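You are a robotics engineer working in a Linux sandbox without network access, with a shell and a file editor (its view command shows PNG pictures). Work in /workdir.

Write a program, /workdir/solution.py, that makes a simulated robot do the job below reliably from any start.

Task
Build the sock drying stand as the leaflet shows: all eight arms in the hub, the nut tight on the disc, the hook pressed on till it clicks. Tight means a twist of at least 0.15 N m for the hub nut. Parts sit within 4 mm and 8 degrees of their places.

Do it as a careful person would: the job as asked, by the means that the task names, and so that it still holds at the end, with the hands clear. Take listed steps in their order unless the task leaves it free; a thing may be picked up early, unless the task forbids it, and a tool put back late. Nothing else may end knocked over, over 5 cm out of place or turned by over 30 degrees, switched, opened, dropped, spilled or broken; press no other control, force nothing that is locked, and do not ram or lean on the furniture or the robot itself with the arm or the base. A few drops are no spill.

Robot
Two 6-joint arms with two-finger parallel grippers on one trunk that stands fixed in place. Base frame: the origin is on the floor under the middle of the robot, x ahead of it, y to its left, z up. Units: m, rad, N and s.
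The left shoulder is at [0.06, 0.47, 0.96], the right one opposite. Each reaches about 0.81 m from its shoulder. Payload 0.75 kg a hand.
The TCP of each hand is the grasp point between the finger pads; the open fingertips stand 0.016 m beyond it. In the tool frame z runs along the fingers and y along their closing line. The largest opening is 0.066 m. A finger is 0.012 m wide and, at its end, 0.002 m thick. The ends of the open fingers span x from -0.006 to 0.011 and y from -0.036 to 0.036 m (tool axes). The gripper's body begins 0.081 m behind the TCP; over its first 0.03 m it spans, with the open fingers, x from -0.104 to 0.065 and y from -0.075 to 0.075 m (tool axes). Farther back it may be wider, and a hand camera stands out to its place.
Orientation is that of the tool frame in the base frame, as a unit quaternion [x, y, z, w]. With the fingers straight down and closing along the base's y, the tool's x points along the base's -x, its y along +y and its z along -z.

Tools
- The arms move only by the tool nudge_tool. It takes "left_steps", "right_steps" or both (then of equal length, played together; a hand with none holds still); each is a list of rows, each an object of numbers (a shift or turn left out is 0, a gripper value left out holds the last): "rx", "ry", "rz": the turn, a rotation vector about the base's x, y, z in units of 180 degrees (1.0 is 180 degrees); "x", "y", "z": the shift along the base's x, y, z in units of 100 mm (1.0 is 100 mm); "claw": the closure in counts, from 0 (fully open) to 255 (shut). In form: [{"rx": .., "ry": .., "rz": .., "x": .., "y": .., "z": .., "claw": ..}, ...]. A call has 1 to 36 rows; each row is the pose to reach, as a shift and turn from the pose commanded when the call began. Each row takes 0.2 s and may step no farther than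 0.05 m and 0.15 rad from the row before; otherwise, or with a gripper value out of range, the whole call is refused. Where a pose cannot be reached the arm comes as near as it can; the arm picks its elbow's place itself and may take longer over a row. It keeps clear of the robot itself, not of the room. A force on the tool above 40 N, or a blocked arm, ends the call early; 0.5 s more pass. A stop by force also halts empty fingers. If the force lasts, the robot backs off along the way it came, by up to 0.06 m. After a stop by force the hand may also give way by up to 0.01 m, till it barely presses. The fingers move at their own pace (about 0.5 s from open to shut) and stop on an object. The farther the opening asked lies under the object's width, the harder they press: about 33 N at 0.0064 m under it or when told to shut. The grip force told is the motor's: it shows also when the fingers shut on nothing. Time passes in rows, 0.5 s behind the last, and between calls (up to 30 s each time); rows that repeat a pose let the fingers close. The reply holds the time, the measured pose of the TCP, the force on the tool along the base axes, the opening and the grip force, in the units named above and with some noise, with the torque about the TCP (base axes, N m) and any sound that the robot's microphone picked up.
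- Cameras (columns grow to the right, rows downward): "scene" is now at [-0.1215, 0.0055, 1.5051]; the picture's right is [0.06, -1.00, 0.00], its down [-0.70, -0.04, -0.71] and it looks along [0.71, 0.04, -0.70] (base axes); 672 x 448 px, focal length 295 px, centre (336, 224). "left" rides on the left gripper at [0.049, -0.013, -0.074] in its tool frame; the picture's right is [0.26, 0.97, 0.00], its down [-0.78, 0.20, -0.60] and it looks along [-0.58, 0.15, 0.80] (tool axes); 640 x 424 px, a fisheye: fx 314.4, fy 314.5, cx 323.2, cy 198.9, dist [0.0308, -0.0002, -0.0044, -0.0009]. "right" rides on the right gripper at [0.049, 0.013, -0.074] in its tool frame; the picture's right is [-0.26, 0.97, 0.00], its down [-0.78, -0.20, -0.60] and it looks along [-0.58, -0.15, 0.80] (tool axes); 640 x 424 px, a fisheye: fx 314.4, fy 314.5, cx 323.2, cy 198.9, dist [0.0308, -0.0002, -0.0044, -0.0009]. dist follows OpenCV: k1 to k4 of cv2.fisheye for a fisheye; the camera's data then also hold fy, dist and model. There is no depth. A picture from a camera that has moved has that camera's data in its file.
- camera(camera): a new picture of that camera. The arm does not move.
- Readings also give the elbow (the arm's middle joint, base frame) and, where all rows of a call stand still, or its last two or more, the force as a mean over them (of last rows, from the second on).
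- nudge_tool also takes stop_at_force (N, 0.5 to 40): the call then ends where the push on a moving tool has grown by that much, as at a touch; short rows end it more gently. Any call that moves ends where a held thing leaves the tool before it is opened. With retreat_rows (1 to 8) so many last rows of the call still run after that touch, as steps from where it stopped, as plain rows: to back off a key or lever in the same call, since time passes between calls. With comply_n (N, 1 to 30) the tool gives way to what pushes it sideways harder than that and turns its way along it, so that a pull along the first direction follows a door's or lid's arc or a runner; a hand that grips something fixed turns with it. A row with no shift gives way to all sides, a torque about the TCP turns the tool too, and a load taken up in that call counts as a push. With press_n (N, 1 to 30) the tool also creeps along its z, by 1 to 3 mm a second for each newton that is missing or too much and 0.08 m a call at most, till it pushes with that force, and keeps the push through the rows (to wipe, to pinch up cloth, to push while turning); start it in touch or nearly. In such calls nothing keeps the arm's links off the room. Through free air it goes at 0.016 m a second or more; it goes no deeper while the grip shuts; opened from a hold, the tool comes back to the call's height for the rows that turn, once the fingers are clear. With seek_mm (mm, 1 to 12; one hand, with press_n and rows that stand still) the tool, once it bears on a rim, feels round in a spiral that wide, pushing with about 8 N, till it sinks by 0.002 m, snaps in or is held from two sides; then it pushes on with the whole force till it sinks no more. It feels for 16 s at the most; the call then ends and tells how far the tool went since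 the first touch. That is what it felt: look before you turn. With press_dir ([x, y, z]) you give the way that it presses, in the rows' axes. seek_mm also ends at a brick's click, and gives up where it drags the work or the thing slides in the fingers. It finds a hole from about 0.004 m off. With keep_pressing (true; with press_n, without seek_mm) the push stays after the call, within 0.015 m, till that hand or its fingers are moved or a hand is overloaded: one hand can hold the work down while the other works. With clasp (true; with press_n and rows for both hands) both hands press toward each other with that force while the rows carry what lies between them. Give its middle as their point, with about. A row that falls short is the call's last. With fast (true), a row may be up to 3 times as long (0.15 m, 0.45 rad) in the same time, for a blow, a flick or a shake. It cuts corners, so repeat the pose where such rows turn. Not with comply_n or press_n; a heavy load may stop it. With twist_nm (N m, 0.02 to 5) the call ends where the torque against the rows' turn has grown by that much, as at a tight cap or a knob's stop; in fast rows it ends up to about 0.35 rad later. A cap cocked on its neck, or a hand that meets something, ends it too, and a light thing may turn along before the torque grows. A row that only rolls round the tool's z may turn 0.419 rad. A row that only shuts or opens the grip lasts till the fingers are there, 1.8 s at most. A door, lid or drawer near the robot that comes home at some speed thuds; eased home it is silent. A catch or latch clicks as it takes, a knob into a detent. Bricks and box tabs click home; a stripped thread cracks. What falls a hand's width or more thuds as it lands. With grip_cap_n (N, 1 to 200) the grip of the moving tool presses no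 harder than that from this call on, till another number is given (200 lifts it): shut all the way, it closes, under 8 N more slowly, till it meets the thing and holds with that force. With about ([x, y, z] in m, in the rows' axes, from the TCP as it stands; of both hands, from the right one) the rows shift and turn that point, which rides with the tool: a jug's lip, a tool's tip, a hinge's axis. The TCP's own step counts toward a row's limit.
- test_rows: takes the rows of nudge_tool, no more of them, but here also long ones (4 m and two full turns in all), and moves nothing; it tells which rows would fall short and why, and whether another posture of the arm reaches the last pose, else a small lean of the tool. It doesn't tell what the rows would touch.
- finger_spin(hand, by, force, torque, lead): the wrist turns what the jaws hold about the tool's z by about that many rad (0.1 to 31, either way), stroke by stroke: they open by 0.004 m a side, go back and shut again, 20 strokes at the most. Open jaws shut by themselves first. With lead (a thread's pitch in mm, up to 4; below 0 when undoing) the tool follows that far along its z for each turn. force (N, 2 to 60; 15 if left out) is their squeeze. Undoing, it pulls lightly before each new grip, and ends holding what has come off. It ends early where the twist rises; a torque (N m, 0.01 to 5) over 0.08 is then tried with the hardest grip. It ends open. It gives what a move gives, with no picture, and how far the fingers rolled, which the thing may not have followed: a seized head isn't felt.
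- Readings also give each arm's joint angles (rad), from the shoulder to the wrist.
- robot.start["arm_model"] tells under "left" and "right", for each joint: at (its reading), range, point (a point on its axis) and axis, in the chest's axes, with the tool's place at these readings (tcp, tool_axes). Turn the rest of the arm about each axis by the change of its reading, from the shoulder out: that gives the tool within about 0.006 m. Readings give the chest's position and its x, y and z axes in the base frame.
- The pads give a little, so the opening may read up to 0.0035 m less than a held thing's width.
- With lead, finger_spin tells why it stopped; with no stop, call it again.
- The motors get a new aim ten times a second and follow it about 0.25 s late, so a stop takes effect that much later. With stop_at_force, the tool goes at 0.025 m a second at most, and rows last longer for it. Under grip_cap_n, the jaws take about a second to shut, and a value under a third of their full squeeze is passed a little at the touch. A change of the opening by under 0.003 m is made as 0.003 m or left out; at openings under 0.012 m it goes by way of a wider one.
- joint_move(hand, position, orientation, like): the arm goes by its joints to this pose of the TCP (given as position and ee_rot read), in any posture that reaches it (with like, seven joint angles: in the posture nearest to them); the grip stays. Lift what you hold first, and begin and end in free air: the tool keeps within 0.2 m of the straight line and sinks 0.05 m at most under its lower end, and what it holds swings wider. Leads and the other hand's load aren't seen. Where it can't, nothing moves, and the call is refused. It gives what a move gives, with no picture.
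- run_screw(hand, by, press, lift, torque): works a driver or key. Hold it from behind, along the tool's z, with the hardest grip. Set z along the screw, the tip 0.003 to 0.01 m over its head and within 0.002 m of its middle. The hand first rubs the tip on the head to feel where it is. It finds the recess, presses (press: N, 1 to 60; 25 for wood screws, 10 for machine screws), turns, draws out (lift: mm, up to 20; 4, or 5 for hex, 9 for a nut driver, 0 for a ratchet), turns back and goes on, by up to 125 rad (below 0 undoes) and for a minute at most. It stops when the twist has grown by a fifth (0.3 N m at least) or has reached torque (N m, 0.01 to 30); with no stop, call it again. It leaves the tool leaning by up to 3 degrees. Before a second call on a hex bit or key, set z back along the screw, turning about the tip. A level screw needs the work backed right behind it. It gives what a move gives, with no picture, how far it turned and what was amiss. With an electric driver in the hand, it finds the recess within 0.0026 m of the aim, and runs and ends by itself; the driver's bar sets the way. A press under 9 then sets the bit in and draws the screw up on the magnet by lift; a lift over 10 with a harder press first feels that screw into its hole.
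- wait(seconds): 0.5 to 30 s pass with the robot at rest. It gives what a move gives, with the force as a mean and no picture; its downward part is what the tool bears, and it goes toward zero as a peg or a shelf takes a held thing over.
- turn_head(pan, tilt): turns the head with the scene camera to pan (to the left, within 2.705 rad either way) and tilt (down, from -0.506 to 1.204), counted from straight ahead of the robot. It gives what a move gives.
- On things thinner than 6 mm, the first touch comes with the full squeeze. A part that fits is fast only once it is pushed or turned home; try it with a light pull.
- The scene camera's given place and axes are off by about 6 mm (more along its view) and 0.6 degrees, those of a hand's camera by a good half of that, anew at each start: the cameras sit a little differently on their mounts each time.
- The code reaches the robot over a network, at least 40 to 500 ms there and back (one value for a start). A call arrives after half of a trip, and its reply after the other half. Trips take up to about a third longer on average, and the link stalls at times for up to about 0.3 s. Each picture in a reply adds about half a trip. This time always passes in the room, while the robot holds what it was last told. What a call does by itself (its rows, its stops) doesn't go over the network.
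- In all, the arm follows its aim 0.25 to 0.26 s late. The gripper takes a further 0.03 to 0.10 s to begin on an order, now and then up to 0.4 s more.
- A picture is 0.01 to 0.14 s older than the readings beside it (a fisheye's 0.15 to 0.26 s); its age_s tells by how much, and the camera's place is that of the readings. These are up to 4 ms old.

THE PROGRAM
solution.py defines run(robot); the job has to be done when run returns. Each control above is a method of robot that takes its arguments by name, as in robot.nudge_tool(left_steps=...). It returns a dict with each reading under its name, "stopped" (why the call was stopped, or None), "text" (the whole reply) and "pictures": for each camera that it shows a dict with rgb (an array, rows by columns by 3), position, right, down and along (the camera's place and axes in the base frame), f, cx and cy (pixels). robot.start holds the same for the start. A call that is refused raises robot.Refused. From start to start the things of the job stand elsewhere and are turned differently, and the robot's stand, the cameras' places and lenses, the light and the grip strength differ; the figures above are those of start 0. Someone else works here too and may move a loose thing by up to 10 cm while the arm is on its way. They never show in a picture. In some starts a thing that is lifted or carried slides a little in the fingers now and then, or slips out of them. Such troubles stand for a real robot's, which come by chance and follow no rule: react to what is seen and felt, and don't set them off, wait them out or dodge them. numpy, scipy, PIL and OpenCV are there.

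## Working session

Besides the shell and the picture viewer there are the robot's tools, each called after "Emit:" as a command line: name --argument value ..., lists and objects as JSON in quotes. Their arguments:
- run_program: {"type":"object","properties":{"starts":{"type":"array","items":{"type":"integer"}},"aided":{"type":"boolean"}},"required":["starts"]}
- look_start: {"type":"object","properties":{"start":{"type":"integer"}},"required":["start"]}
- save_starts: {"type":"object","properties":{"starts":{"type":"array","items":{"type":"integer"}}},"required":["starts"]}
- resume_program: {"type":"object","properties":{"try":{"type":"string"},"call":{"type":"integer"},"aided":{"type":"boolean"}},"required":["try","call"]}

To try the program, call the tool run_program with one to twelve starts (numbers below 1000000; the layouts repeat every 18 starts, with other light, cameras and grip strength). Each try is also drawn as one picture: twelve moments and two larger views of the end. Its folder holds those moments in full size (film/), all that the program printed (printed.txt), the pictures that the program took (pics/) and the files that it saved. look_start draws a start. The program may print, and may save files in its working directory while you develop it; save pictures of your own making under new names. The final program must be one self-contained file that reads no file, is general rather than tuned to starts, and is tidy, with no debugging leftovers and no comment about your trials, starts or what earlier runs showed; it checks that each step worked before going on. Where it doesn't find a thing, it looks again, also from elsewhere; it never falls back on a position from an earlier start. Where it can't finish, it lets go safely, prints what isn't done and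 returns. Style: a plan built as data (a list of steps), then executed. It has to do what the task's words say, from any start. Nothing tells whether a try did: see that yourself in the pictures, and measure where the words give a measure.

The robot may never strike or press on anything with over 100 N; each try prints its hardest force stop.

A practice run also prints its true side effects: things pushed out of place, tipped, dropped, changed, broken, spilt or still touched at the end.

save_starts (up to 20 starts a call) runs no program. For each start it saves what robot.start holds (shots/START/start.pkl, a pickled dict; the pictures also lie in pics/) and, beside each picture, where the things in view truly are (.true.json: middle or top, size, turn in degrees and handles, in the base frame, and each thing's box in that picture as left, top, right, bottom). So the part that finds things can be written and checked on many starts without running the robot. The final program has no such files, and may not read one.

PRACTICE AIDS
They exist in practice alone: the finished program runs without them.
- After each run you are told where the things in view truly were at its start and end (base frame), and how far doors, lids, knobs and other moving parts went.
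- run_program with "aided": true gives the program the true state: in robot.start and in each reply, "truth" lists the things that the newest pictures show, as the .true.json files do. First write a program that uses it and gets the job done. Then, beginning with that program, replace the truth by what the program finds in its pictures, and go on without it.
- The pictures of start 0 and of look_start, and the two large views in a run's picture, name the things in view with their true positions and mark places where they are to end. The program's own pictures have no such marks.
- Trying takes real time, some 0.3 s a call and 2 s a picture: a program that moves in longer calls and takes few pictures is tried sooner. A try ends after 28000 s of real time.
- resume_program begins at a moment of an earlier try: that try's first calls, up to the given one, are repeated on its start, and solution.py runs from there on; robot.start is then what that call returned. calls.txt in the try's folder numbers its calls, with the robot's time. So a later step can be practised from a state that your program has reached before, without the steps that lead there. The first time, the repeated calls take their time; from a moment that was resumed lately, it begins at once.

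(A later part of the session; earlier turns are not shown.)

View /workdir/runs/060_start106/film.png

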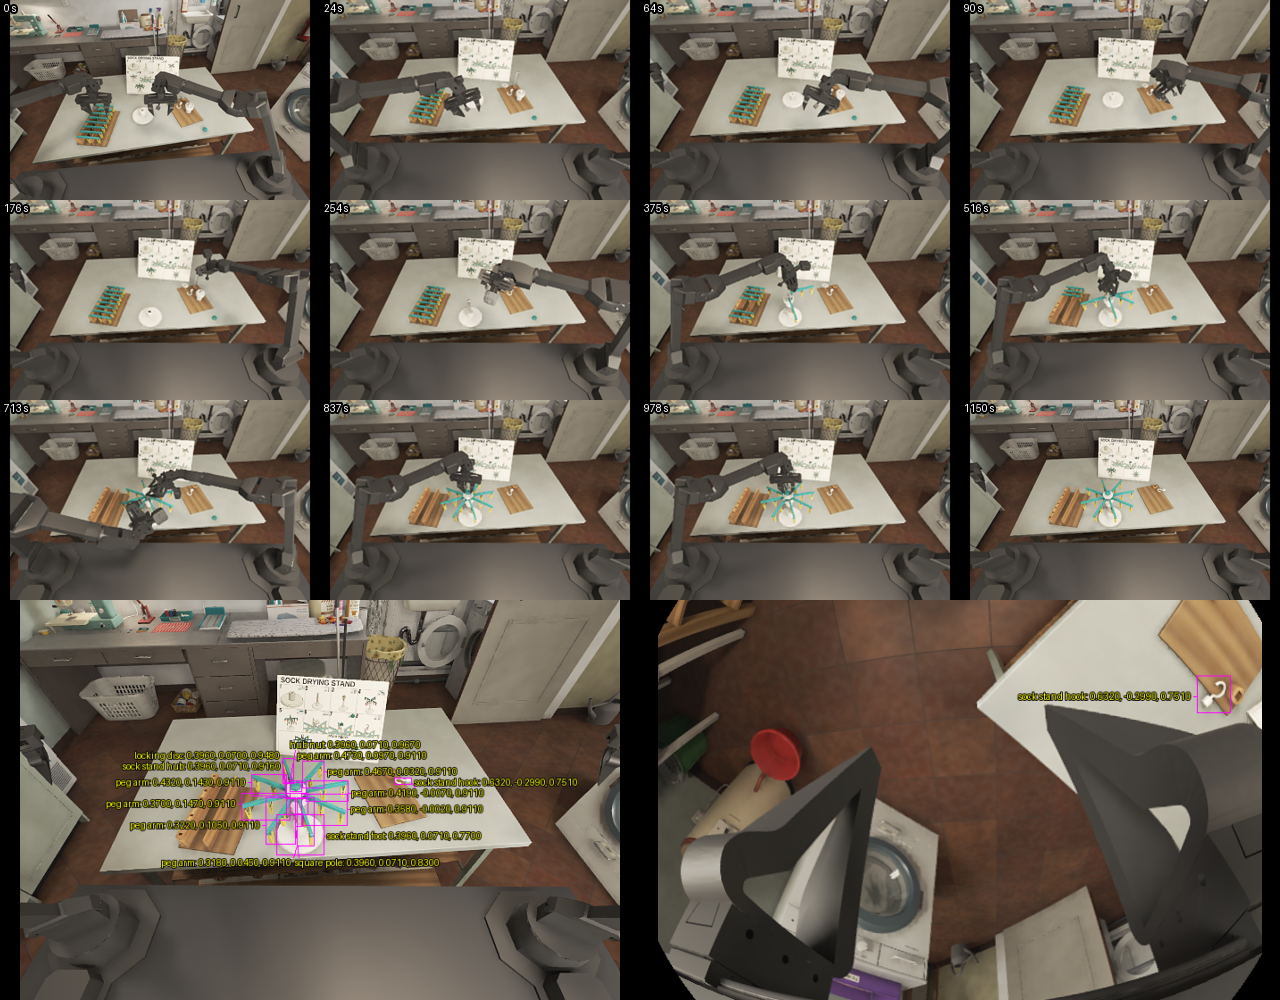

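```bash
cd /workdir && wc -l src/*.py && grep -n "no grip brings" src/*.py && cat dev/pics.py && cat dev/replay.py && cat dev/go.py && cat dev/log.py
```

```text
   128 src/10_geometry.py
   153 src/15_shapes.py
    74 src/18_parts.py
    59 src/20_pictures.py
    90 src/30_calibration.py
   153 src/35_fitting.py
   232 src/40_search.py
   283 src/50_robot.py
   215 src/55_bench.py
   207 src/60_moves.py
   424 src/65_handling.py
   432 src/70_building.py
    40 src/90_plan.py
  2490 total
src/65_handling.py:272:            raise Failure(f"no grip brings the {thing.kind.name} to its place")
# pics.py RUN cols scale call...   -> /tmp/m.png
import sys,glob,os,cv2,numpy as np
run=glob.glob('/workdir/runs/'+sys.argv[1]+'*')[0]; cols=int(sys.argv[2]); sc=float(sys.argv[3])
files=sorted(glob.glob(run+'/pics/*.png'),key=lambda f:int(os.path.basename(f).split('_')[0]))[3:]
cams=[int(l.split()[0]) for l in open(run+'/calls.txt') if l.split()[-1]=='camera']
ims=[]
for c in map(int,sys.argv[4:]):
    k=cams.index(c); im=cv2.resize(cv2.imread(files[k]),None,fx=sc,fy=sc,interpolation=cv2.INTER_AREA if sc<1 else cv2.INTER_CUBIC); cv2.putText(im,f'c{c} v{k} {os.path.basename(files[k])}',(5,18),0,0.55,(0,255,255),1); ims.append(im)
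h=max(i.shape[0] for i in ims); w=max(i.shape[1] for i in ims); M=np.zeros((h*((len(ims)-1)//cols+1),w*cols,3),np.uint8)
for k,i in enumerate(ims): M[h*(k//cols):h*(k//cols)+i.shape[0],w*(k%cols):w*(k%cols)+i.shape[1]]=i
cv2.imwrite('/tmp/m.png',M)
# replay(run) -> builder + views from the pics/ of a final-form run (needs shots/START/start.pkl)
exec(open('/workdir/dev/lib.py').read())
def replay(run, upto=31, more=()):
    S=pickle.load(open(f'/workdir/shots/{run.split("start")[1]}/start.pkl','rb'))
    files=sorted(glob.glob(f'/workdir/runs/{run}/pics/*.json'),key=lambda f:int(os.path.basename(f).split('_')[0]))[3:]
    class R: start=dict(S); Refused=KeyError
    w=Builder(R)
    def put(a,q):
        T=forward(a.shoulder_read,q)[0]
        w.rig.readings.update({f'{a.side}_position':T[:3,3],f'{a.side}_joint angles':np.insert(q*a.sign,2,0),f'{a.side}_ee_rot':Rotation.from_matrix(T[:3,:3]).as_quat()})
    def view(k):
        f=files[k]; cam=f.split('_')[-1][:-5]; P=json.load(open(f)); P['rgb']=cv2.imread(f[:-4]+'png')[...,::-1]
        for a in w.arms:
            put(a, backward(a.shoulder_read, View(cam,P).read@inverse(a.mount_read)) if a.side==cam else a.solve(beside_shoulder(a,*PARKED))-a.offset)
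        R.camera=lambda camera: {'pictures':{cam:P}}
        v=w.rig.look(cam); v.n=k; v.file=os.path.basename(f); return v
    V=[view(k) for k in range(31)]
    cache=f'/workdir/runs/{run}/cal.pkl'
    if os.path.exists(cache):
        got=pickle.load(open(cache,'rb')); g=globals(); keep=g['bundle_adjust'],g['feature_tracks']
        g['bundle_adjust']=lambda *a:got; g['feature_tracks']=lambda v:0
        w.rig.calibrate(V); g['bundle_adjust'],g['feature_tracks']=keep
    else:
        g=globals(); keep=g['bundle_adjust']
        def ba(*a):
            r=keep(*a); pickle.dump(r,open(cache,'wb')); return r
        g['bundle_adjust']=ba; print(w.rig.calibrate(V)); g['bundle_adjust']=keep
    return w,V,view,files
if RESUME:
    _k=[''.join(s[0].split()[:1+s[0].startswith('arm')]) for s in PLAN]
    if FROM.startswith('fail'):
        _i=_k.index(AT); _s=PLAN[_i]; _first=[1]
        def _f(w,*a):
            if _first: _first.pop(); raise Failure('resumed')
            _s[1](w,*a)
        PLAN[:]=[(_s[0],_f,*_s[2:])]+PLAN[_i+1:]
    else: PLAN[:]=PLAN[_k.index(FROM)+1:]
if globals().get('UNTIL'): PLAN[:]=PLAN[:[''.join(s[0].split()[:1+s[0].startswith('arm')]) for s in PLAN].index(UNTIL)+1]
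import pickle, time, traceback, base64, zlib
np.set_printoptions(precision=4, suppress=True, linewidth=200, legacy='1.25')
fmt=lambda v,k='%5.1f':' '.join(k%x for x in np.ravel(v))
LOG=[]; TXT=[]; VIEWS=[]; DUMP={'marks':{}}; CLOCK=[0]; RESUME=None
def dbg(*a): TXT.append(f'[{len(LOG)} v{len(VIEWS)-1} {CLOCK[0]:.0f}s] '+' '.join(str(x) for x in a))
def note(views,kind,found):
    for k,v in enumerate(views): v.fits.append((kind.name,inverse(v.pose)@(found.pose if found.strays is None else pose(found.strays[k])@found.pose),found.merit))
    return ''
_print=print
def print(*a):
    dbg("PRINT",*a)
    if not str(a[0]).startswith(("Trouble","Looking","The nut is on","The arm has")): _print(str(a[0])[:60])
_call=Rig.call
def _logged(self,name,**kw):
    try: r=_call(self,name,**kw)
    except Failure: LOG.append(dict(name=name,kw=kw,r={})); raise
    LOG.append(dict(name=name,kw=kw,r={k:v for k,v in r.items() if k!='pictures'})); CLOCK[0]=r.get('clock',CLOCK[0])
    if r.get('truth'): DUMP['truth']=r['truth']
    ex=[l for l in r['text'].split('\n') if not l.startswith(('left_','right_','chest','head','clock','taken','stops so')) and 'allow' not in l]
    if ex: dbg('   TEXT',str(ex)[:300])
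    return r
Rig.call=_logged
_look=Rig.look
def _looked(self,c):
    v=_look(self,c); v.truth=LOG[-1]['r'].get('truth'); v.call=len(LOG); v.n=len(VIEWS); v.fits=[]; v.hands=[(a.tool(),a.opening()) for a in self.arms.values()]; VIEWS.append(v)
    for old in VIEWS[-60:-59]: old.__dict__.pop('slopes',None)
    return v
Rig.look=_looked
_play=Arm.play
def _played(self,*a,**k):
    try: return _play(self,*a,**k)
    finally:
        if LOG: LOG[-1].update(side=self.side,aim=self.aim.copy(),q=self.joints(),sag=self.sag(self.joints()),way=self.way.copy())
Arm.play=_played
_hop=Arm.hop
def _hopped(self,*a,**k):
    try: return _hop(self,*a,**k)
    finally: LOG[-1].update(side=self.side,aim=self.aim.copy(),q=self.joints(),sag=self.sag(self.joints()),way=self.way.copy())
Arm.hop=_hopped
_init=Mover.__init__
def _inited(self,robot):
    global W
    W=self
    if RESUME is None: DUMP['start']={k:(v if k!='pictures' else {c:{**p,'rgb':np.zeros((1,1,3))} for c,p in v.items()}) for k,v in robot.start.items()}; return _init(self,robot)
    S=pickle.loads(zlib.decompress(base64.b64decode(RESUME))); DUMP['start']=S['start']; DUMP['base']=0
    class R: start=S['start']
    _init(self,R); self.rig.robot=robot; restore(self,S)
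    if 'left_position' in robot.start: self.rig.readings=robot.start
Mover.__init__=_inited
def restore(w,S):
    w.rig.whites=S.get('whites',w.rig.whites); w.rig.readings=S['readings']; w.rig.head_mount=S['head']; b=w.bench; b.height,b.rim=S['height'],S['rim']; b.table_edge=Shape([],S['edge'].astype(float))
    for t,d in zip(b.things,S['things']): t.__dict__.update(d); t.holder={'foot':FOOT,'arm board':RACK,'hub board':BOARD}.get(d['holder']) if 'holder' in d else FOOT if d['fitted'] or t.kind is FOOT else RACK if t.kind is PEG_ARM else None
    for a,d in zip(w.arms,S['arms']): a.__dict__.update(d); a.held=None if d['held'] is None else b.things[d['held']]
def mark(name):
    b=W.bench; dbg('MARK',name)
    if b.rim is None: return
    DUMP['marks'][name]=pickle.loads(pickle.dumps(dict(call=len(LOG),start=DUMP['start'],readings={k:v for k,v in W.rig.readings.items() if k not in('pictures','truth')},head=W.rig.head_mount,whites=W.rig.whites,height=b.height,rim=b.rim,edge=b.table_edge.edges[::2].astype(np.float16),
        things=[{k:v.name if isinstance(v,Kind) else v for k,v in t.__dict__.items() if k!='kind'} for t in b.things],
        arms=[{**{k:v for k,v in a.__dict__.items() if k not in('rig','limits')},'held':a.held and b.things.index(a.held)} for a in W.arms])))
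def save():
    open('dbg.txt','w').write('\n'.join(TXT)+'\n')
    DUMP['cal']={a.side:(a.offset,a.mount,a.shoulder) for a in W.arms}
    vs=[{k:x for k,x in v.__dict__.items() if k in ('camera','white','rgb','focal','centre','fisheye','read','pose','joints','tool','truth','call','n','hands','fits')} for v in VIEWS]
    for v in vs: v['rgb']=cv2.imencode('.jpg',v['rgb'],[cv2.IMWRITE_JPEG_QUALITY,97,cv2.IMWRITE_JPEG_SAMPLING_FACTOR,cv2.IMWRITE_JPEG_SAMPLING_FACTOR_444])[1].tobytes()
    pickle.dump(dict(log=LOG,views=vs,dump=DUMP),open('log.pkl','wb'))
def truth(*names):
    for t in DUMP.get('truth',[]):
        if any(n in t['name'] for n in names) and t['foot_top_z'][1]>0.85 or t['name'] in names: dbg('   TRUTH',t['name'],t['centre'],t['yaw'],t['tilt'],t['foot_top_z'])
experiment=globals().get('run')
def run(robot):
    t0=time.time()
    try: experiment(robot)
    except BaseException: dbg(traceback.format_exc()); _print(traceback.format_exc()[-120:])
    finally: mark('end'); dbg('rss',__import__('resource').getrusage(0).ru_maxrss//1024,'cpu',time.process_time(),'wall',time.time()-t0); save()
```

```bash
cd /workdir && grep -n "^class \|^def \|^    def " solution.py | awk -F: '{printf "%s:%s | ", $1, $2}' | sed 's/    def //g; s/(self[^|]*|/ |/g' | fold -w 3000
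```

```text
24:class Failure(Exception) | 30:def unit(v) | 35:def pose(position=(0, 0, 0), axes=np.eye(3)) | 41:def shift(x=0.0, y=0.0, z=0.0) | 45:def turn(axis, angle) | 54:def inverse(T) | 58:def apply(T, points) | 62:def nudged(T, step) | 67:def between(A, B) | 72:def heading(v) | 76:def wrapped(angle, period=2 * np.pi) | 80:def angle_between(a, b) | 84:def cross_matrices(v) | 97:def forward(shoulder, q) | 107:def backward(shoulder, T) | 123:def jacobian(shoulder, q, point) | 131:class Shape | 137:__init__ | 140:__add__ | 143:at | 148:faces | 153:corners | 157:ball | 162:cloud | 167:distance | 172:blocks | 182:def joined(shapes) | 186:def line(points, radius=0.0, spacing=2.03) | 200:def loop(points) | 204:def circle(radius, z, corners=96) | 209:def rectangle(x0, x1, y0, y1, z) | 213:def prism(bottom, top) | 218:def block(x0, x1, y0, y1, z0, z1) | 222:def drum(radius, z0, z1) | 227:def wire(points, radius) | 233:def hidden(points, eye, screens, margin=0.0) | 247:def clearance(bodies, others, enough=0.03) | 262:def footprint_gap(shape, T, points) | 278:def hand_bodies(tool, opening) | 285:class Kind | 294:rests | 300:def square(half, z) | 304:def around(shape, count) | 308:def cone(radius0, z0, radius1, z1) | 312:def plate(corners, half_width) | 317:def lobes(z) | 321:def peg(x) | 358:class View | 361:__init__ | 374:rays | 385:project | 396:shows | 404:slopes | 410:slopes_at | 417:def feature_tracks(views) | 457:def block_rows(blocks, columns, count) | 463:def bundle_adjust(tracks, camera_poses, spread) | 510:def outline(edges, eye) | 518:class Probe | 521:__init__ | 554:match | 560:rate | 569:class Fit | 576:merit | 581:def refine(shape, T, views, screens, expected, stiffness, rounds) | 618:def ranked(shape, poses, views, screens=()) | 620:rating(T) | 627:def fit(shape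, T, spread, views, screens=(), frame=None, tries=4) | 665:def screened(view, screens, step=8) | 674:def edge_directions(view) | 690:def template(shape, count=70) | 700:class Relief | 703:__init__ | 710:overlays | 720:layer | 729:erase | 735:explain | 742:rate | 753:guesses | 773:table_top | 790:def best_views(views, point, count=7) | 797:def colours(kind, T, view, screens=()) | 806:def is_teal(rgb, white) | 811:def teal_share(kind, T, views, screens) | 817:def evenness(shape, T, views, screens) | 828:def fallen_arm_guesses(relief, height, others) | 855:def search(kind, relief, heights, others) | 878:def look_alike(kind, T, views, screens) | 898:class Arm | 901:__init__ | 916:calibrate | 921:reading | 924:tool_read | 927:joints | 934:tool | 937:opening | 940:has_slipped | 943:solve | 948:reach | 954:margin | 958:strain | 965:sag | 973:flex | 977:dead_band | 981:bodies | 990:hop | 1001:jump | 1004:play | 1030:lose_step | 1034:aims | 1045:straight | 1052:glide | 1055:press | 1060:sink | 1067:settle | 1084:lag | 1089:is_blocked | 1092:correct | 1105:relax | 1110:grip | 1114:class Rig | 1117:__init__ | 1123:call | 1133:camera_pose | 1139:look | 1154:calibrate | 1177:class Thing | 1185:middle | 1
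189:fitted | 1192:lose | 1196:class Bench | 1199:__init__ | 1209:the | 1212:bodies | 1217:lost_on_stand | 1222:obstacles | 1226:screens | 1230:load | 1233:room | 1238:inset | 1242:match | 1255:refit | 1263:find_slide | 1272:move | 1278:find | 1309:find_stand | 1326:group | 1330:find_near | 1338:wedged | 1346:holders | 1355:balance_colours | 1362:survey | 1386:def attitude(azimuth, lean=0.0, roll=0.0) | 1391:def beside_shoulder(arm, ahead, inward, up, azimuth, lean, roll) | 1397:def sweep(change) | 1412:class Mover | 1415:__init__ | 1421:other | 1424:get_bearings | 1449:room | 1455:route | 1483:travel | 1493:retreats(arm, q) | 1505:park | 1512:viewpoints | 1535:watch | 1546:nearer_arm | 1549:rack_hand | 1552:inspect | 1558:seek | 1589:class Grip | 1599:def grips(place, width, azimuths, leans, depth, cost, skews=(0,), rolls=(0,)) | 1601:tool(azimuth, lean, roll) | 1609:def fallen_grips(place, width, azimuth, cost) | 1611:tool(side, slew, lean) | 1649:def pull_out(thing) | 1654:def jaw_gap(width) | 1659:class Site | 1662:__init__ | 1671:check | 1687:def best_carry(start, end) | 1700:class Handler(Mover) | 1703:site | 1707:carrier | 1710:source | 1713:approach | 1728:close_in(arm, T) | 1735:shut_on | 1747:grasp | 1752:ease_out | 1765:take | 1781:see_hold | 1795:let_go | 1805:back_off(arm, way) | 1810:free_spots | 1819:choose_top | 1827:fetch | 1856:best_meeting | 1873:hand_over | 1897:resting_poses | 1915:best_relay | 1931:put_down | 1942:best_rest | 1947:lay_aside | 1954:best_place | 1963:give_up | 1976:clear_hands | 1981:recover | 2005:class Joint | 2019:rise | 2024:def turned(T, count) | 2028:def turn_doubt(thing) | 2047:class Builder(Handler) | 2050:__init__ | 2054:working_spot | 2076:sliding_grip | 2089:place_foot | 2114:drag | 2134:seek | 2152:see_joint | 2166:see_socket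 | 2182:watch_seat | 2190:line_up | 2213:feel_in(arm, joint, home) | 2236:push_home(arm, joint, home) | 2250:order_pockets | 2256:part_for | 2279:insert | 2306:see_seat | 2316:sits | 2324:mount | 2336:wrench_grip | 2348:tighten | 2399:press_on | 2441:def carry_out(builder, name, action, *arguments) | 2454:def run(robot) | 
```

```bash
cd /workdir && cat src/65_handling.py
```

```text
# ---------------------------------------------------------------- taking and putting down

@dataclasses.dataclass(eq=False)
class Grip:
    """A way to hold a thing: the tool's pose in it, the width between the pads, and how much it is disliked.

    Far off, the fingers may come at it a little askew; the thing then rights itself between them."""
    pose: np.ndarray
    width: float
    cost: float
    askew: np.ndarray = None


def grips(place, width, azimuths, leans, depth, cost, skews=(0,), rolls=(0,)):
    """Grips of a place that lies depth beyond the tool's point (mm and degrees). A lean above 0 has the camera below."""
    def tool(azimuth, lean, roll):
        return (pose(np.multiply(place, MM)) @ turn("z", azimuth * DEG) @ turn("x", roll * DEG)
                @ attitude(0, lean * DEG) @ shift(z=-depth * MM))

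    return [Grip(tool(azimuth, lean, roll), width * MM, cost(lean) + (skew / 7) ** 2, tool(azimuth, lean, roll + skew))
            for azimuth, lean, skew, roll in itertools.product(azimuths, leans, skews, rolls)]


def fallen_grips(place, width, azimuth, cost):
    """Grips of an arm that lies on either side, with the fingertips just over the table. They may come at it slewed."""
    def tool(side, slew, lean):
        return (pose(np.multiply(place, MM)) @ turn("x", side * DEG) @ attitude((azimuth + slew) * DEG, lean * DEG)
                @ shift(z=-14.5 * MM))

    return [Grip(tool(side, half, lean), width * MM, cost + (lean / 50) ** 2 + (slew / 20) ** 2,
                 tool(side, half + slew, lean))
            for side, half, lean, slew in itertools.product((90, -90), (0, 180), STEEP, range(-22, 23, 11))]


SQUARE, ROUND, FLATS = range(0, 360, 90), range(0, 360, 15), range(0, 360, 45)
LEANS, STEEP, SKEWS = range(-120, 121, 10), range(-50, 51, 10), range(-14, 15, 7)
SIDELONG = [lean for lean in LEANS if abs(lean) >= 50]
SEEN_END_ON = -30
GRIPS = {
    FOOT: grips((0, 0, 44), 40, ROUND, (-60, -50, -40, 40, 50, 60), 4, lambda lean: 0),
    POLE: (grips((0, 0, 130), 16, SQUARE, LEANS, 3,
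                 lambda lean: ((lean + 25) / 90) ** 2 + (lean > 10 or lean == SEEN_END_ON))
           + grips((0, 0, 125), 16, SQUARE, SIDELONG, 10, lambda lean: 0.5 + ((lean + 25) / 90) ** 2)
           + grips((0, 0, 95), 16, SQUARE, SIDELONG, 12, lambda lean: 0.7 + ((lean + 25) / 90) ** 2, SKEWS)),
    HUB: grips((0, 0, 50), 58, ROUND, LEANS, 3, lambda lean: ((lean + 15) / 70) ** 2),
    PEG_ARM: grips((20, 0, 8), 8, (0,), range(-50, 51, 5), 9, lambda lean: (lean / 40) ** 2, (-9, -6, -3, 0, 3, 6, 9)),
    DISC: grips((0, 0, 6.5), 54, ROUND, range(-60, 61, 5), 12, lambda lean: (lean / 50) ** 2),
    NUT: grips((0, 0, 10), 29, FLATS, LEANS, 10, lambda lean: (lean / 50) ** 2),
    HOOK: (grips((0, 0, 12.5), 18, (90, 270), SIDELONG, 11.5, lambda lean: ((abs(lean) - 60) / 50) ** 2)
           + grips((0, 0, 12.5), 18, (90, 270), SIDELONG, 12.5, lambda lean: 3, SKEWS)
           + grips((0, 0, 11), 18, (0, 180), STEEP, 10, lambda lean: (lean / 50) ** 2)),
}
FALLEN_GRIPS = (fallen_grips((85, 0, 8), 11.3, 0, 0) + fallen_grips((30, 0, 7.3), 12.7, 0, 1.5)
                + fallen_grips((PEGS[0], 0, -25), 12.5, 90, 1) + fallen_grips((PEGS[1], 0, -25), 12.5, 90, 1))
PASSING_GRIPS = (grips((85, 0, 8), 11.3, (180,), STEEP, 11, lambda lean: 0, rolls=(90, -90))
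                 + grips((PEGS[0], 0, -38), 8, (0, 180), STEEP, 9, lambda lean: 0, rolls=(180,))
                 + grips((PEGS[1], 0, -38), 8, (180,), STEEP, 9, lambda lean: 0, rolls=(180,)))
MEETINGS = [shift(x, y, z) @ turn("z", yaw * DEG) @ turn("y", pitch * DEG) @ turn("x", roll * DEG) @ shift(-0.07)
            for x, y, z in ((0.45, 0, 0.28), (0.36, 0, 0.36)) for yaw in range(0, 360, 30) for pitch in range(-90, 91, 30)
            for roll in range(0, 360, 20)]
STAND_OFF = 0.045


def pull_out(thing):
    """How far a thing is lifted straight up when it is taken."""
    return {FOOT: 0.0, POLE: 0.055, HUB: 0.048, PEG_ARM: 0.07}.get(thing.kind, 0.03)


def jaw_gap(width):
    """How far the fingers open to go round something of this width."""
    return min(1.3 * width + 0.01, OPEN)


class Site:
    """Poses at which a thing is to be taken or left, and what each grip of each arm costs there."""

    def __init__(self, mover, thing, poses, rise, choices, taking):
        self.mover, self.thing, self.poses, self.choices = mover, thing, poses, choices
        tools = np.array(poses) @ np.array([grip.askew if taking else grip.pose for grip in choices])[:, None]
        self.tools = np.array([tools, tools @ shift(z=-STAND_OFF), shift(z=rise) @ tools])
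        low = (tools[..., 2, :3] @ PALM.corners.T).min(-1) + tools[..., 2, 3] < mover.bench.height + 6 * MM
        self.costs = np.array([arm.strain(self.tools).max(0) + np.where(low, np.inf, 0) for arm in mover.arms])
        self.costs += 0.5 * taking * sum(np.linalg.norm(tools - T, axis=(2, 3)) < 0.4 for T in mover.missed_from)
        self.checked = np.zeros(self.costs.shape, bool)

    def check(self, index):
        """Adds to a cost how tight the place is for the hand. Tells whether that had been done already."""
        if self.checked[index]:
            return True
        arm, grip, bench = self.mover.arms[index[0]], self.choices[index[1]], self.mover.bench
        others, own = bench.bodies(self.thing), [(self.thing.kind.shape, self.poses[index[2]])]
        postures = [arm.bodies(arm.solve(T), jaw_gap(grip.width)) for T in self.tools[:, index[1], index[2]]]
        fingers = min(bench.room(bodies[:2], others, 0.004) for bodies in postures)
        rest = min([bench.room(bodies[2:4], others, clearance(bodies[:3], bodies[4:])) for bodies in postures]
                   + [clearance(postures[0][2:3], own)])
        cramped = fingers < -1.5 * MM or rest < 6 * MM
        self.costs[index] += np.inf if cramped else 0.3 * np.exp(-fingers / MM) + 3 * np.exp(-rest / 0.008)
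        self.checked[index] = True
        return False


def best_carry(start, end):
    """The cheapest arm and grip that suit both sites: (cost, arm's number, grip's number, pose numbers), or None."""
    liking = np.array([grip.cost for grip in start.choices])
    while True:
        total = liking + start.costs.min(2) + end.costs.min(2)
        way = np.unravel_index(total.argmin(), total.shape)
        if not np.isfinite(total[way]):
            return None
        picks = [site.costs[way].argmin() for site in (start, end)]
        if start.check((*way, picks[0])) and end.check((*way, picks[1])):
            return total[way], *way, picks


class Handler(Mover):
    """Takes things, carries them and puts them down."""

    def site(self, thing, poses, rise=None, choices=None, taking=False):
        rise = pull_out(thing) if rise is None else rise
        return Site(self, thing, poses, rise, choices or GRIPS[thing.kind], taking)

    def carrier(self, thing):
        return next((arm for arm in self.arms if arm.held is thing), None)

    def source(self, thing):
        return self.site(thing, [thing.pose], taking=True)

    def approach(self, arm, thing, grip):
        """Brings the open fingers round a thing, after a last look at it from just before it."""
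        dbg('grasp', thing.kind.name, arm.side, 'lean %.0f' % (angle_between(grip.pose[:3, 2], -UP) / DEG), 'x up %.2f' % grip.pose[2, 0], 'skew %.0f' % (angle_between(grip.pose[:3, 1], grip.askew[:3, 1]) / DEG), 'cost %.1f' % grip.cost)
        self.park(self.other(arm))
        self.travel(arm, thing.pose @ grip.askew @ shift(z=-STAND_OFF), jaw_gap(grip.width))
        expected, turning = thing.middle, min(0.06, 2 * MM / thing.kind.shape.ball[1])
        spread = np.array([2.5 * MM, 2.5 * MM, 1.5 * MM, 0.012, 0.012, turning if thing.kind.sides else 0.001])
        if not self.bench.refit(thing, [self.rig.look(arm.side)], spread, wider=spread * [3, 3, 1, 1, 1, 3]):
            self.missed_from.append(thing.pose @ grip.askew)
            thing.lose()
            raise Failure(f"the {thing.kind.name} is not where it was")
        if np.linalg.norm(thing.middle - expected) > 0.02:
            raise Failure(f"the {thing.kind.name} has moved")
        self.close_in(arm, thing.pose @ grip.askew)

    @staticmethod
    def close_in(arm, T):
        tips = (0, 0, 0.01)
        arm.glide(T @ shift(z=-0.026))
        arm.settle(T @ shift(z=-0.023), (1.5 * MM, 2.5 * MM, 0.03), tips)
        arm.glide(T @ shift(z=-0.003), 0.06)
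        arm.settle(T, (1.2 * MM, 1.2 * MM, 0.03), tips, tries=2)

    def shut_on(self, arm, thing, grip):
        T = thing.pose @ grip.askew
        arm.grip(0)
        dbg('   shut', arm.opening(), arm.reading('grip_force'), fmt(1e3 * between(T, arm.tool())))
        if not -4 * MM < arm.opening() - grip.width < 3 * MM:
            self.let_go(arm, grip.width)
            if not self.carrier(thing):
                thing.lose()
            raise Failure(f"the fingers did not close on the {thing.kind.name}")
        off_centre = between(np.eye(4), inverse(T) @ arm.tool()) * [1, 0, 1, 0, 1, 0]
        arm.held, arm.hold, arm.width = thing, inverse(grip.pose @ nudged(np.eye(4), off_centre)), arm.opening()
        arm.makeshift = grip in FALLEN_GRIPS + PASSING_GRIPS

    def grasp(self, arm, thing, grip):
        self.approach(arm, thing, grip)
        self.shut_on(arm, thing, grip)
        thing.last_pose, thing.holder = thing.pose @ grip.askew @ inverse(grip.pose), None

    def ease_out(self, arm, hub):
        """Draws the held arm just out of the hub. If the hub comes along, both are put back."""
        thing, start = arm.held, arm.tool()
        arm.glide(shift(z=0.022) @ start, 0.03)
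        views, spread = [self.rig.look(arm.side)], [1.5 * MM] * 3 + [0.02] * 3
        stayed, risen = (self.bench.match(hub, T @ inverse(start) @ hub.pose, views, spread) for T in (start, arm.tool()))
        if risen.merit > stayed.merit:
            arm.press(start, 6, 0.03)
            self.let_go(arm)
            thing.pose = thing.last_pose
            thing.lose()
            raise Failure("the arm jams in the hub")

    def take(self, arm, thing, grip):
        """Grasps a thing and lifts it: straight up or, near the table's edge, away from that as far as the way is clear."""
        self.grasp(arm, thing, grip)
        low, high = (shift(z=height) @ arm.tool() for height in (0.012, pull_out(thing)))
        hub = self.bench.the(HUB)
        if thing.kind is PEG_ARM and HUB.shape.distance(apply(inverse(hub.pose) @ thing.pose, [-0.017 * UP])) < 2 * MM:
            self.ease_out(arm, hub)
        edge = max(self.bench.rim, key=lambda side: side @ np.r_[thing.middle[:2], 1])
        for inward in np.arange(0.12 - self.bench.inset(thing.middle), 0.03, -0.02) if thing.kind is not PEG_ARM else ():
            way = between(low, shift(*-inward * edge[:2]) @ high)
            path = [arm.solve(nudged(low, share * way)) for share in np.linspace(0, 1, 7)]
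            if all(q is not None and self.room(arm, q, arm.opening(), self.bench.bodies()) > 3 * MM for q in path):
                dbg('   inward', inward)
                arm.play(arm.aims(path), 0.08)
                return
        arm.glide(high, 0.07)

    def see_hold(self, arm, views):
        """Finds how the held thing sits in the fingers now."""
        thing, tool = arm.held, views[0].tool
        thing.pose, pads = tool @ arm.hold, tool @ shift(z=0.008)
        if thing.kind is POLE:
            self.bench.find_slide(thing, views, pads)
        snug, slid = [MM, 0.5 * MM, MM, 0.01, 0.02, 0.01], [5 * MM, 0.5 * MM, 5 * MM, 0.015, 0.14, 0.015]
        found = not arm.has_slipped() and self.bench.refit(thing, views, snug, pads, wider=slid)
        if not found:
            arm.width = None
            raise Failure(f"the {thing.kind.name} is not to be seen in the fingers")
        arm.hold = inverse(tool) @ thing.pose
        return found

    def let_go(self, arm, width=None):
        """Opens the fingers without strain on what they hold, and draws them back."""
        if arm.held:
            arm.held.pose = arm.tool() @ arm.hold
        gap = jaw_gap(width or arm.opening())
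        arm.held = None
        arm.relax(gap)
        self.back_off(arm, -STAND_OFF * arm.tool()[:3, 2])

    @staticmethod
    def back_off(arm, way):
        """Moves the tool straight along this way, as far as the arm reaches."""
        goals = [pose(share * way) @ arm.tool() for share in (1, 0.7, 0.45)]
        arm.glide(next((T for T in goals if arm.solve(T) is not None), arm.tool()))

    def free_spots(self, thing, radius, overhang=0.0):
        """Places of the table at which a disc of this radius lies clear of the rest, with the gap that is left."""
        bench = self.bench
        spots = np.array([(x, y, bench.height) for x in np.arange(0.24, 0.7, 0.005) for y in np.arange(-0.6, 0.6, 0.005)])
        gaps = bench.inset(spots) + overhang
        for shape, T in bench.bodies(thing):
            gaps = np.minimum(gaps, footprint_gap(shape, T, spots))
        return spots[gaps > radius], gaps[gaps > radius] - radius

    def choose_top(self, pole, end):
        """The pole's ends are alike. Its top is the one by which it is best carried to the site, or else best taken."""
        def costs(T):
            start = self.site(pole, [T], taking=True)
            return [carry[0] if carry else np.inf for carry in (best_carry(start, end), best_carry(start, start))]

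        pole.pose = min((pole.pose, pole.pose @ END_FOR_END), key=costs)

    def fetch(self, thing, goals, rise):
        """Takes a thing so that it can be brought to one of the goals, by way of the table if need be.

        An arm that has fallen over is taken anyhow, to be handed over afterwards."""
        for _ in range(3):
            if thing.pose is None:
                self.seek(thing)
            end = self.site(thing, goals, rise)
            if thing.kind is POLE:
                self.choose_top(thing, end)
            start = self.source(thing)
            direct = best_carry(start, end)
            dbg('fetch', thing.kind.name, direct)
            relay = None if direct and direct[0] < 3 else self.best_relay(thing, end)
            if direct and (not relay or direct[0] < relay[0] + 2):
                self.take(self.arms[direct[1]], thing, start.choices[direct[2]])
                return self.arms[direct[1]]
            if not relay:
                break
            _, arm, grip, rest = relay
            self.take(arm, thing, grip)
            self.put_down(arm, rest)
        start = self.site(thing, [thing.pose], choices=FALLEN_GRIPS, taking=True)
        pick = thing.kind is PEG_ARM and best_carry(start, start)
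        dbg('pick', pick)
        if not pick:
            thing.lose()
            raise Failure(f"no grip brings the {thing.kind.name} to its place")
        self.take(self.arms[pick[1]], thing, start.choices[pick[2]])
        return self.arms[pick[1]]

    def best_meeting(self, giver, choices, *later_grips):
        """How the other hand best takes the held thing in the air, leaving room for later grips: (grip, pose), or None."""
        poses, hold = shift(z=self.bench.height) @ MEETINGS, Grip(inverse(giver.hold), giver.opening(), 0)
        given, taken = (self.site(giver.held, poses, 0, some) for some in ([hold], choices))
        hands = [body for grip in (hold, *later_grips) for body in hand_bodies(grip.pose, jaw_gap(grip.width))]
        gaps = np.array([[clearance(hand_bodies(grip.pose, jaw_gap(grip.width)), hands)] for grip in choices])
        awkward = (np.where(gaps > 8 * MM, 6 * np.exp(-gaps / 0.012), np.inf) + [[grip.cost] for grip in choices]
                   + sum((1 + site.tools[0, ..., 2, 2]) ** 2 for site in (given, taken)))
        side = self.arms.index(giver)
        while True:
            total = given.costs[side] + taken.costs[1 - side] + awkward
            number, k = np.unravel_index(total.argmin(), total.shape)
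            if not np.isfinite(total[number, k]):
                return None
            if given.check((side, 0, k)) and taken.check((1 - side, number, k)):
                dbg('meeting', '%.1f' % total[number, k], 'gap %.0f' % (1e3 * gaps[number, 0]), fmt(1e3 * choices[number].pose[:3, 3]))
                return choices[number], poses[k]

    def hand_over(self, giver, end):
        """Passes the held arm to the other hand. The hand at the rack takes it as the site needs it, if it can."""
        thing, taker = giver.held, self.other(giver)
        costs = end.costs[self.arms.index(self.rack_hand())].min(1)
        finals = [dataclasses.replace(grip, cost=grip.cost + cost) for grip, cost in zip(end.choices, costs)]
        meeting = (taker is self.rack_hand() and self.best_meeting(giver, finals)
                   or self.best_meeting(giver, PASSING_GRIPS, min(finals, key=lambda grip: grip.cost)))
        if not meeting:
            raise Failure("the hands cannot meet")
        grip, place = meeting
        self.park(taker)
        self.travel(giver, place @ inverse(giver.hold))
        self.travel(taker, giver.tool() @ giver.hold @ grip.askew @ shift(z=-STAND_OFF), jaw_gap(grip.width))
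        views = [self.rig.look(arm.side) for arm in (giver, taker)]
        views[1].stray = 2 * MM
        with contextlib.suppress(Failure):
            found = self.see_hold(giver, views)
            dbg('   stray', fmt(1e3 * found.strays[1]))
            thing.pose = pose(found.strays[1]) @ found.pose
        self.close_in(taker, thing.pose @ grip.askew)
        self.shut_on(taker, thing, grip)
        self.let_go(giver)
        thing.last_pose = self.best_rest(taker)
        return taker

    def resting_poses(self, thing):
        """Poses in which a thing may be left for a while: away from tall things, handy for both arms or for one."""
        if thing.kind is PEG_ARM and not any(arm.held and arm.makeshift for arm in self.arms):
            return [T for _, T in self.bench.holders(thing)]
        spots, gaps = self.free_spots(thing, thing.kind.shape.ball[1] + 0.012)
        awkward, chosen = -np.minimum(gaps, 0.05), []
        for shape, T in self.bench.bodies(thing):
            if apply(T, shape.corners)[:, 2].max() > self.bench.height + 0.08:
                awkward = np.maximum(awkward, 0.2 - 2 * footprint_gap(shape, T, spots))
        reaches = [np.abs(np.linalg.norm((spots - arm.shoulder[:3, 3])[:, :2], axis=1) - 0.4) for arm in self.arms]
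        for count, reach in zip((4, 6, 8), (np.maximum(*reaches), *reaches)):
            for spot in spots[np.argsort(reach + awkward)]:
                if len(chosen) < count and all(np.linalg.norm(spot - other) > 0.06 for other in chosen):
                    chosen.append(spot)
        steady = {POLE: slice(1, 2), HOOK: slice(2), NUT: slice(2), PEG_ARM: slice(3)}
        rests = thing.kind.rests[steady.get(thing.kind, slice(1))]
        return [pose(spot) @ turn("z", yaw * DEG) @ rest for spot in chosen for yaw in range(0, 360, 20) for rest in rests]

    def best_relay(self, thing, end):
        """The best way to put a thing down so that it can be taken anew for the site: (cost, arm, grip, pose)."""
        start, rests = self.source(thing), self.resting_poses(thing)
        leave = retake = self.site(thing, rests)
        while True:
            legs = [(np.array([grip.cost for grip in far.choices]) + far.costs.min(2))[..., None] + near.costs
                    for near, far in ((leave, start), (retake, end))]
            total = sum(leg.min((0, 1)) for leg in legs)
            k = total.argmin()
            if not np.isfinite(total[k]):
                return None
            first, second = (np.unravel_index(leg[..., k].argmin(), leg.shape[:2]) for leg in legs)
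            if (start.check((*first, 0)) and end.check((*second, end.costs[second].argmin()))
                    and leave.check((*first, k)) and retake.check((*second, k))):
                dbg('relay', total[k], first, second, fmt(rests[k][:3, 3] * 1e3))
                return total[k], self.arms[first[0]], start.choices[first[1]], rests[k]

    def put_down(self, arm, rest):
        self.park(self.other(arm))
        self.travel(arm, shift(z=pull_out(arm.held)) @ rest @ inverse(arm.hold))
        with contextlib.suppress(Failure):
            self.see_hold(arm, [self.rig.look(arm.side)])
        T = rest @ inverse(arm.hold)
        arm.glide(shift(z=0.02) @ T)
        arm.settle(shift(z=0.02) @ T, (MM, 2 * MM, 0.03))
        arm.glide(shift(z=-0.003) @ T, 0.03)
        self.let_go(arm)

    def best_rest(self, arm):
        """Where to put the held thing down: in a free place or where it was taken, whichever suits its hold best."""
        rests = self.resting_poses(arm.held) + [arm.held.last_pose]
        return rests[self.best_place(arm, rests)]

    def lay_aside(self, arm):
        try:
            self.put_down(arm, self.best_rest(arm))
        except Failure:
            arm.width = None
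            raise

    def best_place(self, arm, poses, rise=None):
        """The number of the pose to which the held thing is brought most easily."""
        site = self.site(arm.held, poses, rise, [Grip(inverse(arm.hold), arm.opening(), 0)])
        site.costs[self.arms.index(self.other(arm))] = np.inf
        carry = best_carry(site, site)
        if not carry:
            raise Failure(f"the {arm.held.kind.name} cannot be placed as it is held")
        return carry[3][0]

    def give_up(self, arm):
        """Gives up a thing that has slipped. If it still hangs in the fingers, it is set down where it was taken."""
        thing, tool = arm.held, arm.tool()
        thing.pose = tool @ arm.hold
        if arm.opening() > 2 * MM:
            slide = max(apply(thing.pose, thing.kind.shape.corners)[:, 2].max() - tool[2, 3], 0) + 0.005
            arm.hold = inverse(tool) @ shift(z=-slide) @ thing.pose
            self.travel(arm, shift(z=pull_out(thing)) @ thing.last_pose @ inverse(arm.hold))
            arm.sink(pull_out(thing) + slide + 0.005)
            self.let_go(arm)
        arm.held = None
        thing.lose()

    def clear_hands(self):
        self.recover(empty_handed=True)
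        for arm in self.arms:
            self.park(arm)

    def recover(self, empty_handed):
        """After a failure: frees the hands from where they are, and notes what has slipped out of them."""
        for arm in self.arms:
            if not arm.in_step:
                arm.jump(arm.joints())
            if arm.held:
                arm.grip(0)
            if arm.has_slipped():
                print(f"The {arm.held.kind.name} has slipped.")
                self.give_up(arm)
            hand = arm.bodies()[:4] + self.bench.load(arm)
            if self.bench.room(hand, self.bench.obstacles()) < 0.01 < clearance(hand, self.bench.fixed):
                with contextlib.suppress(Failure):
                    if arm.held:
                        self.back_off(arm, 0.06 * UP)
                    else:
                        self.let_go(arm)
            if arm.held and empty_handed:
                self.lay_aside(arm)
```

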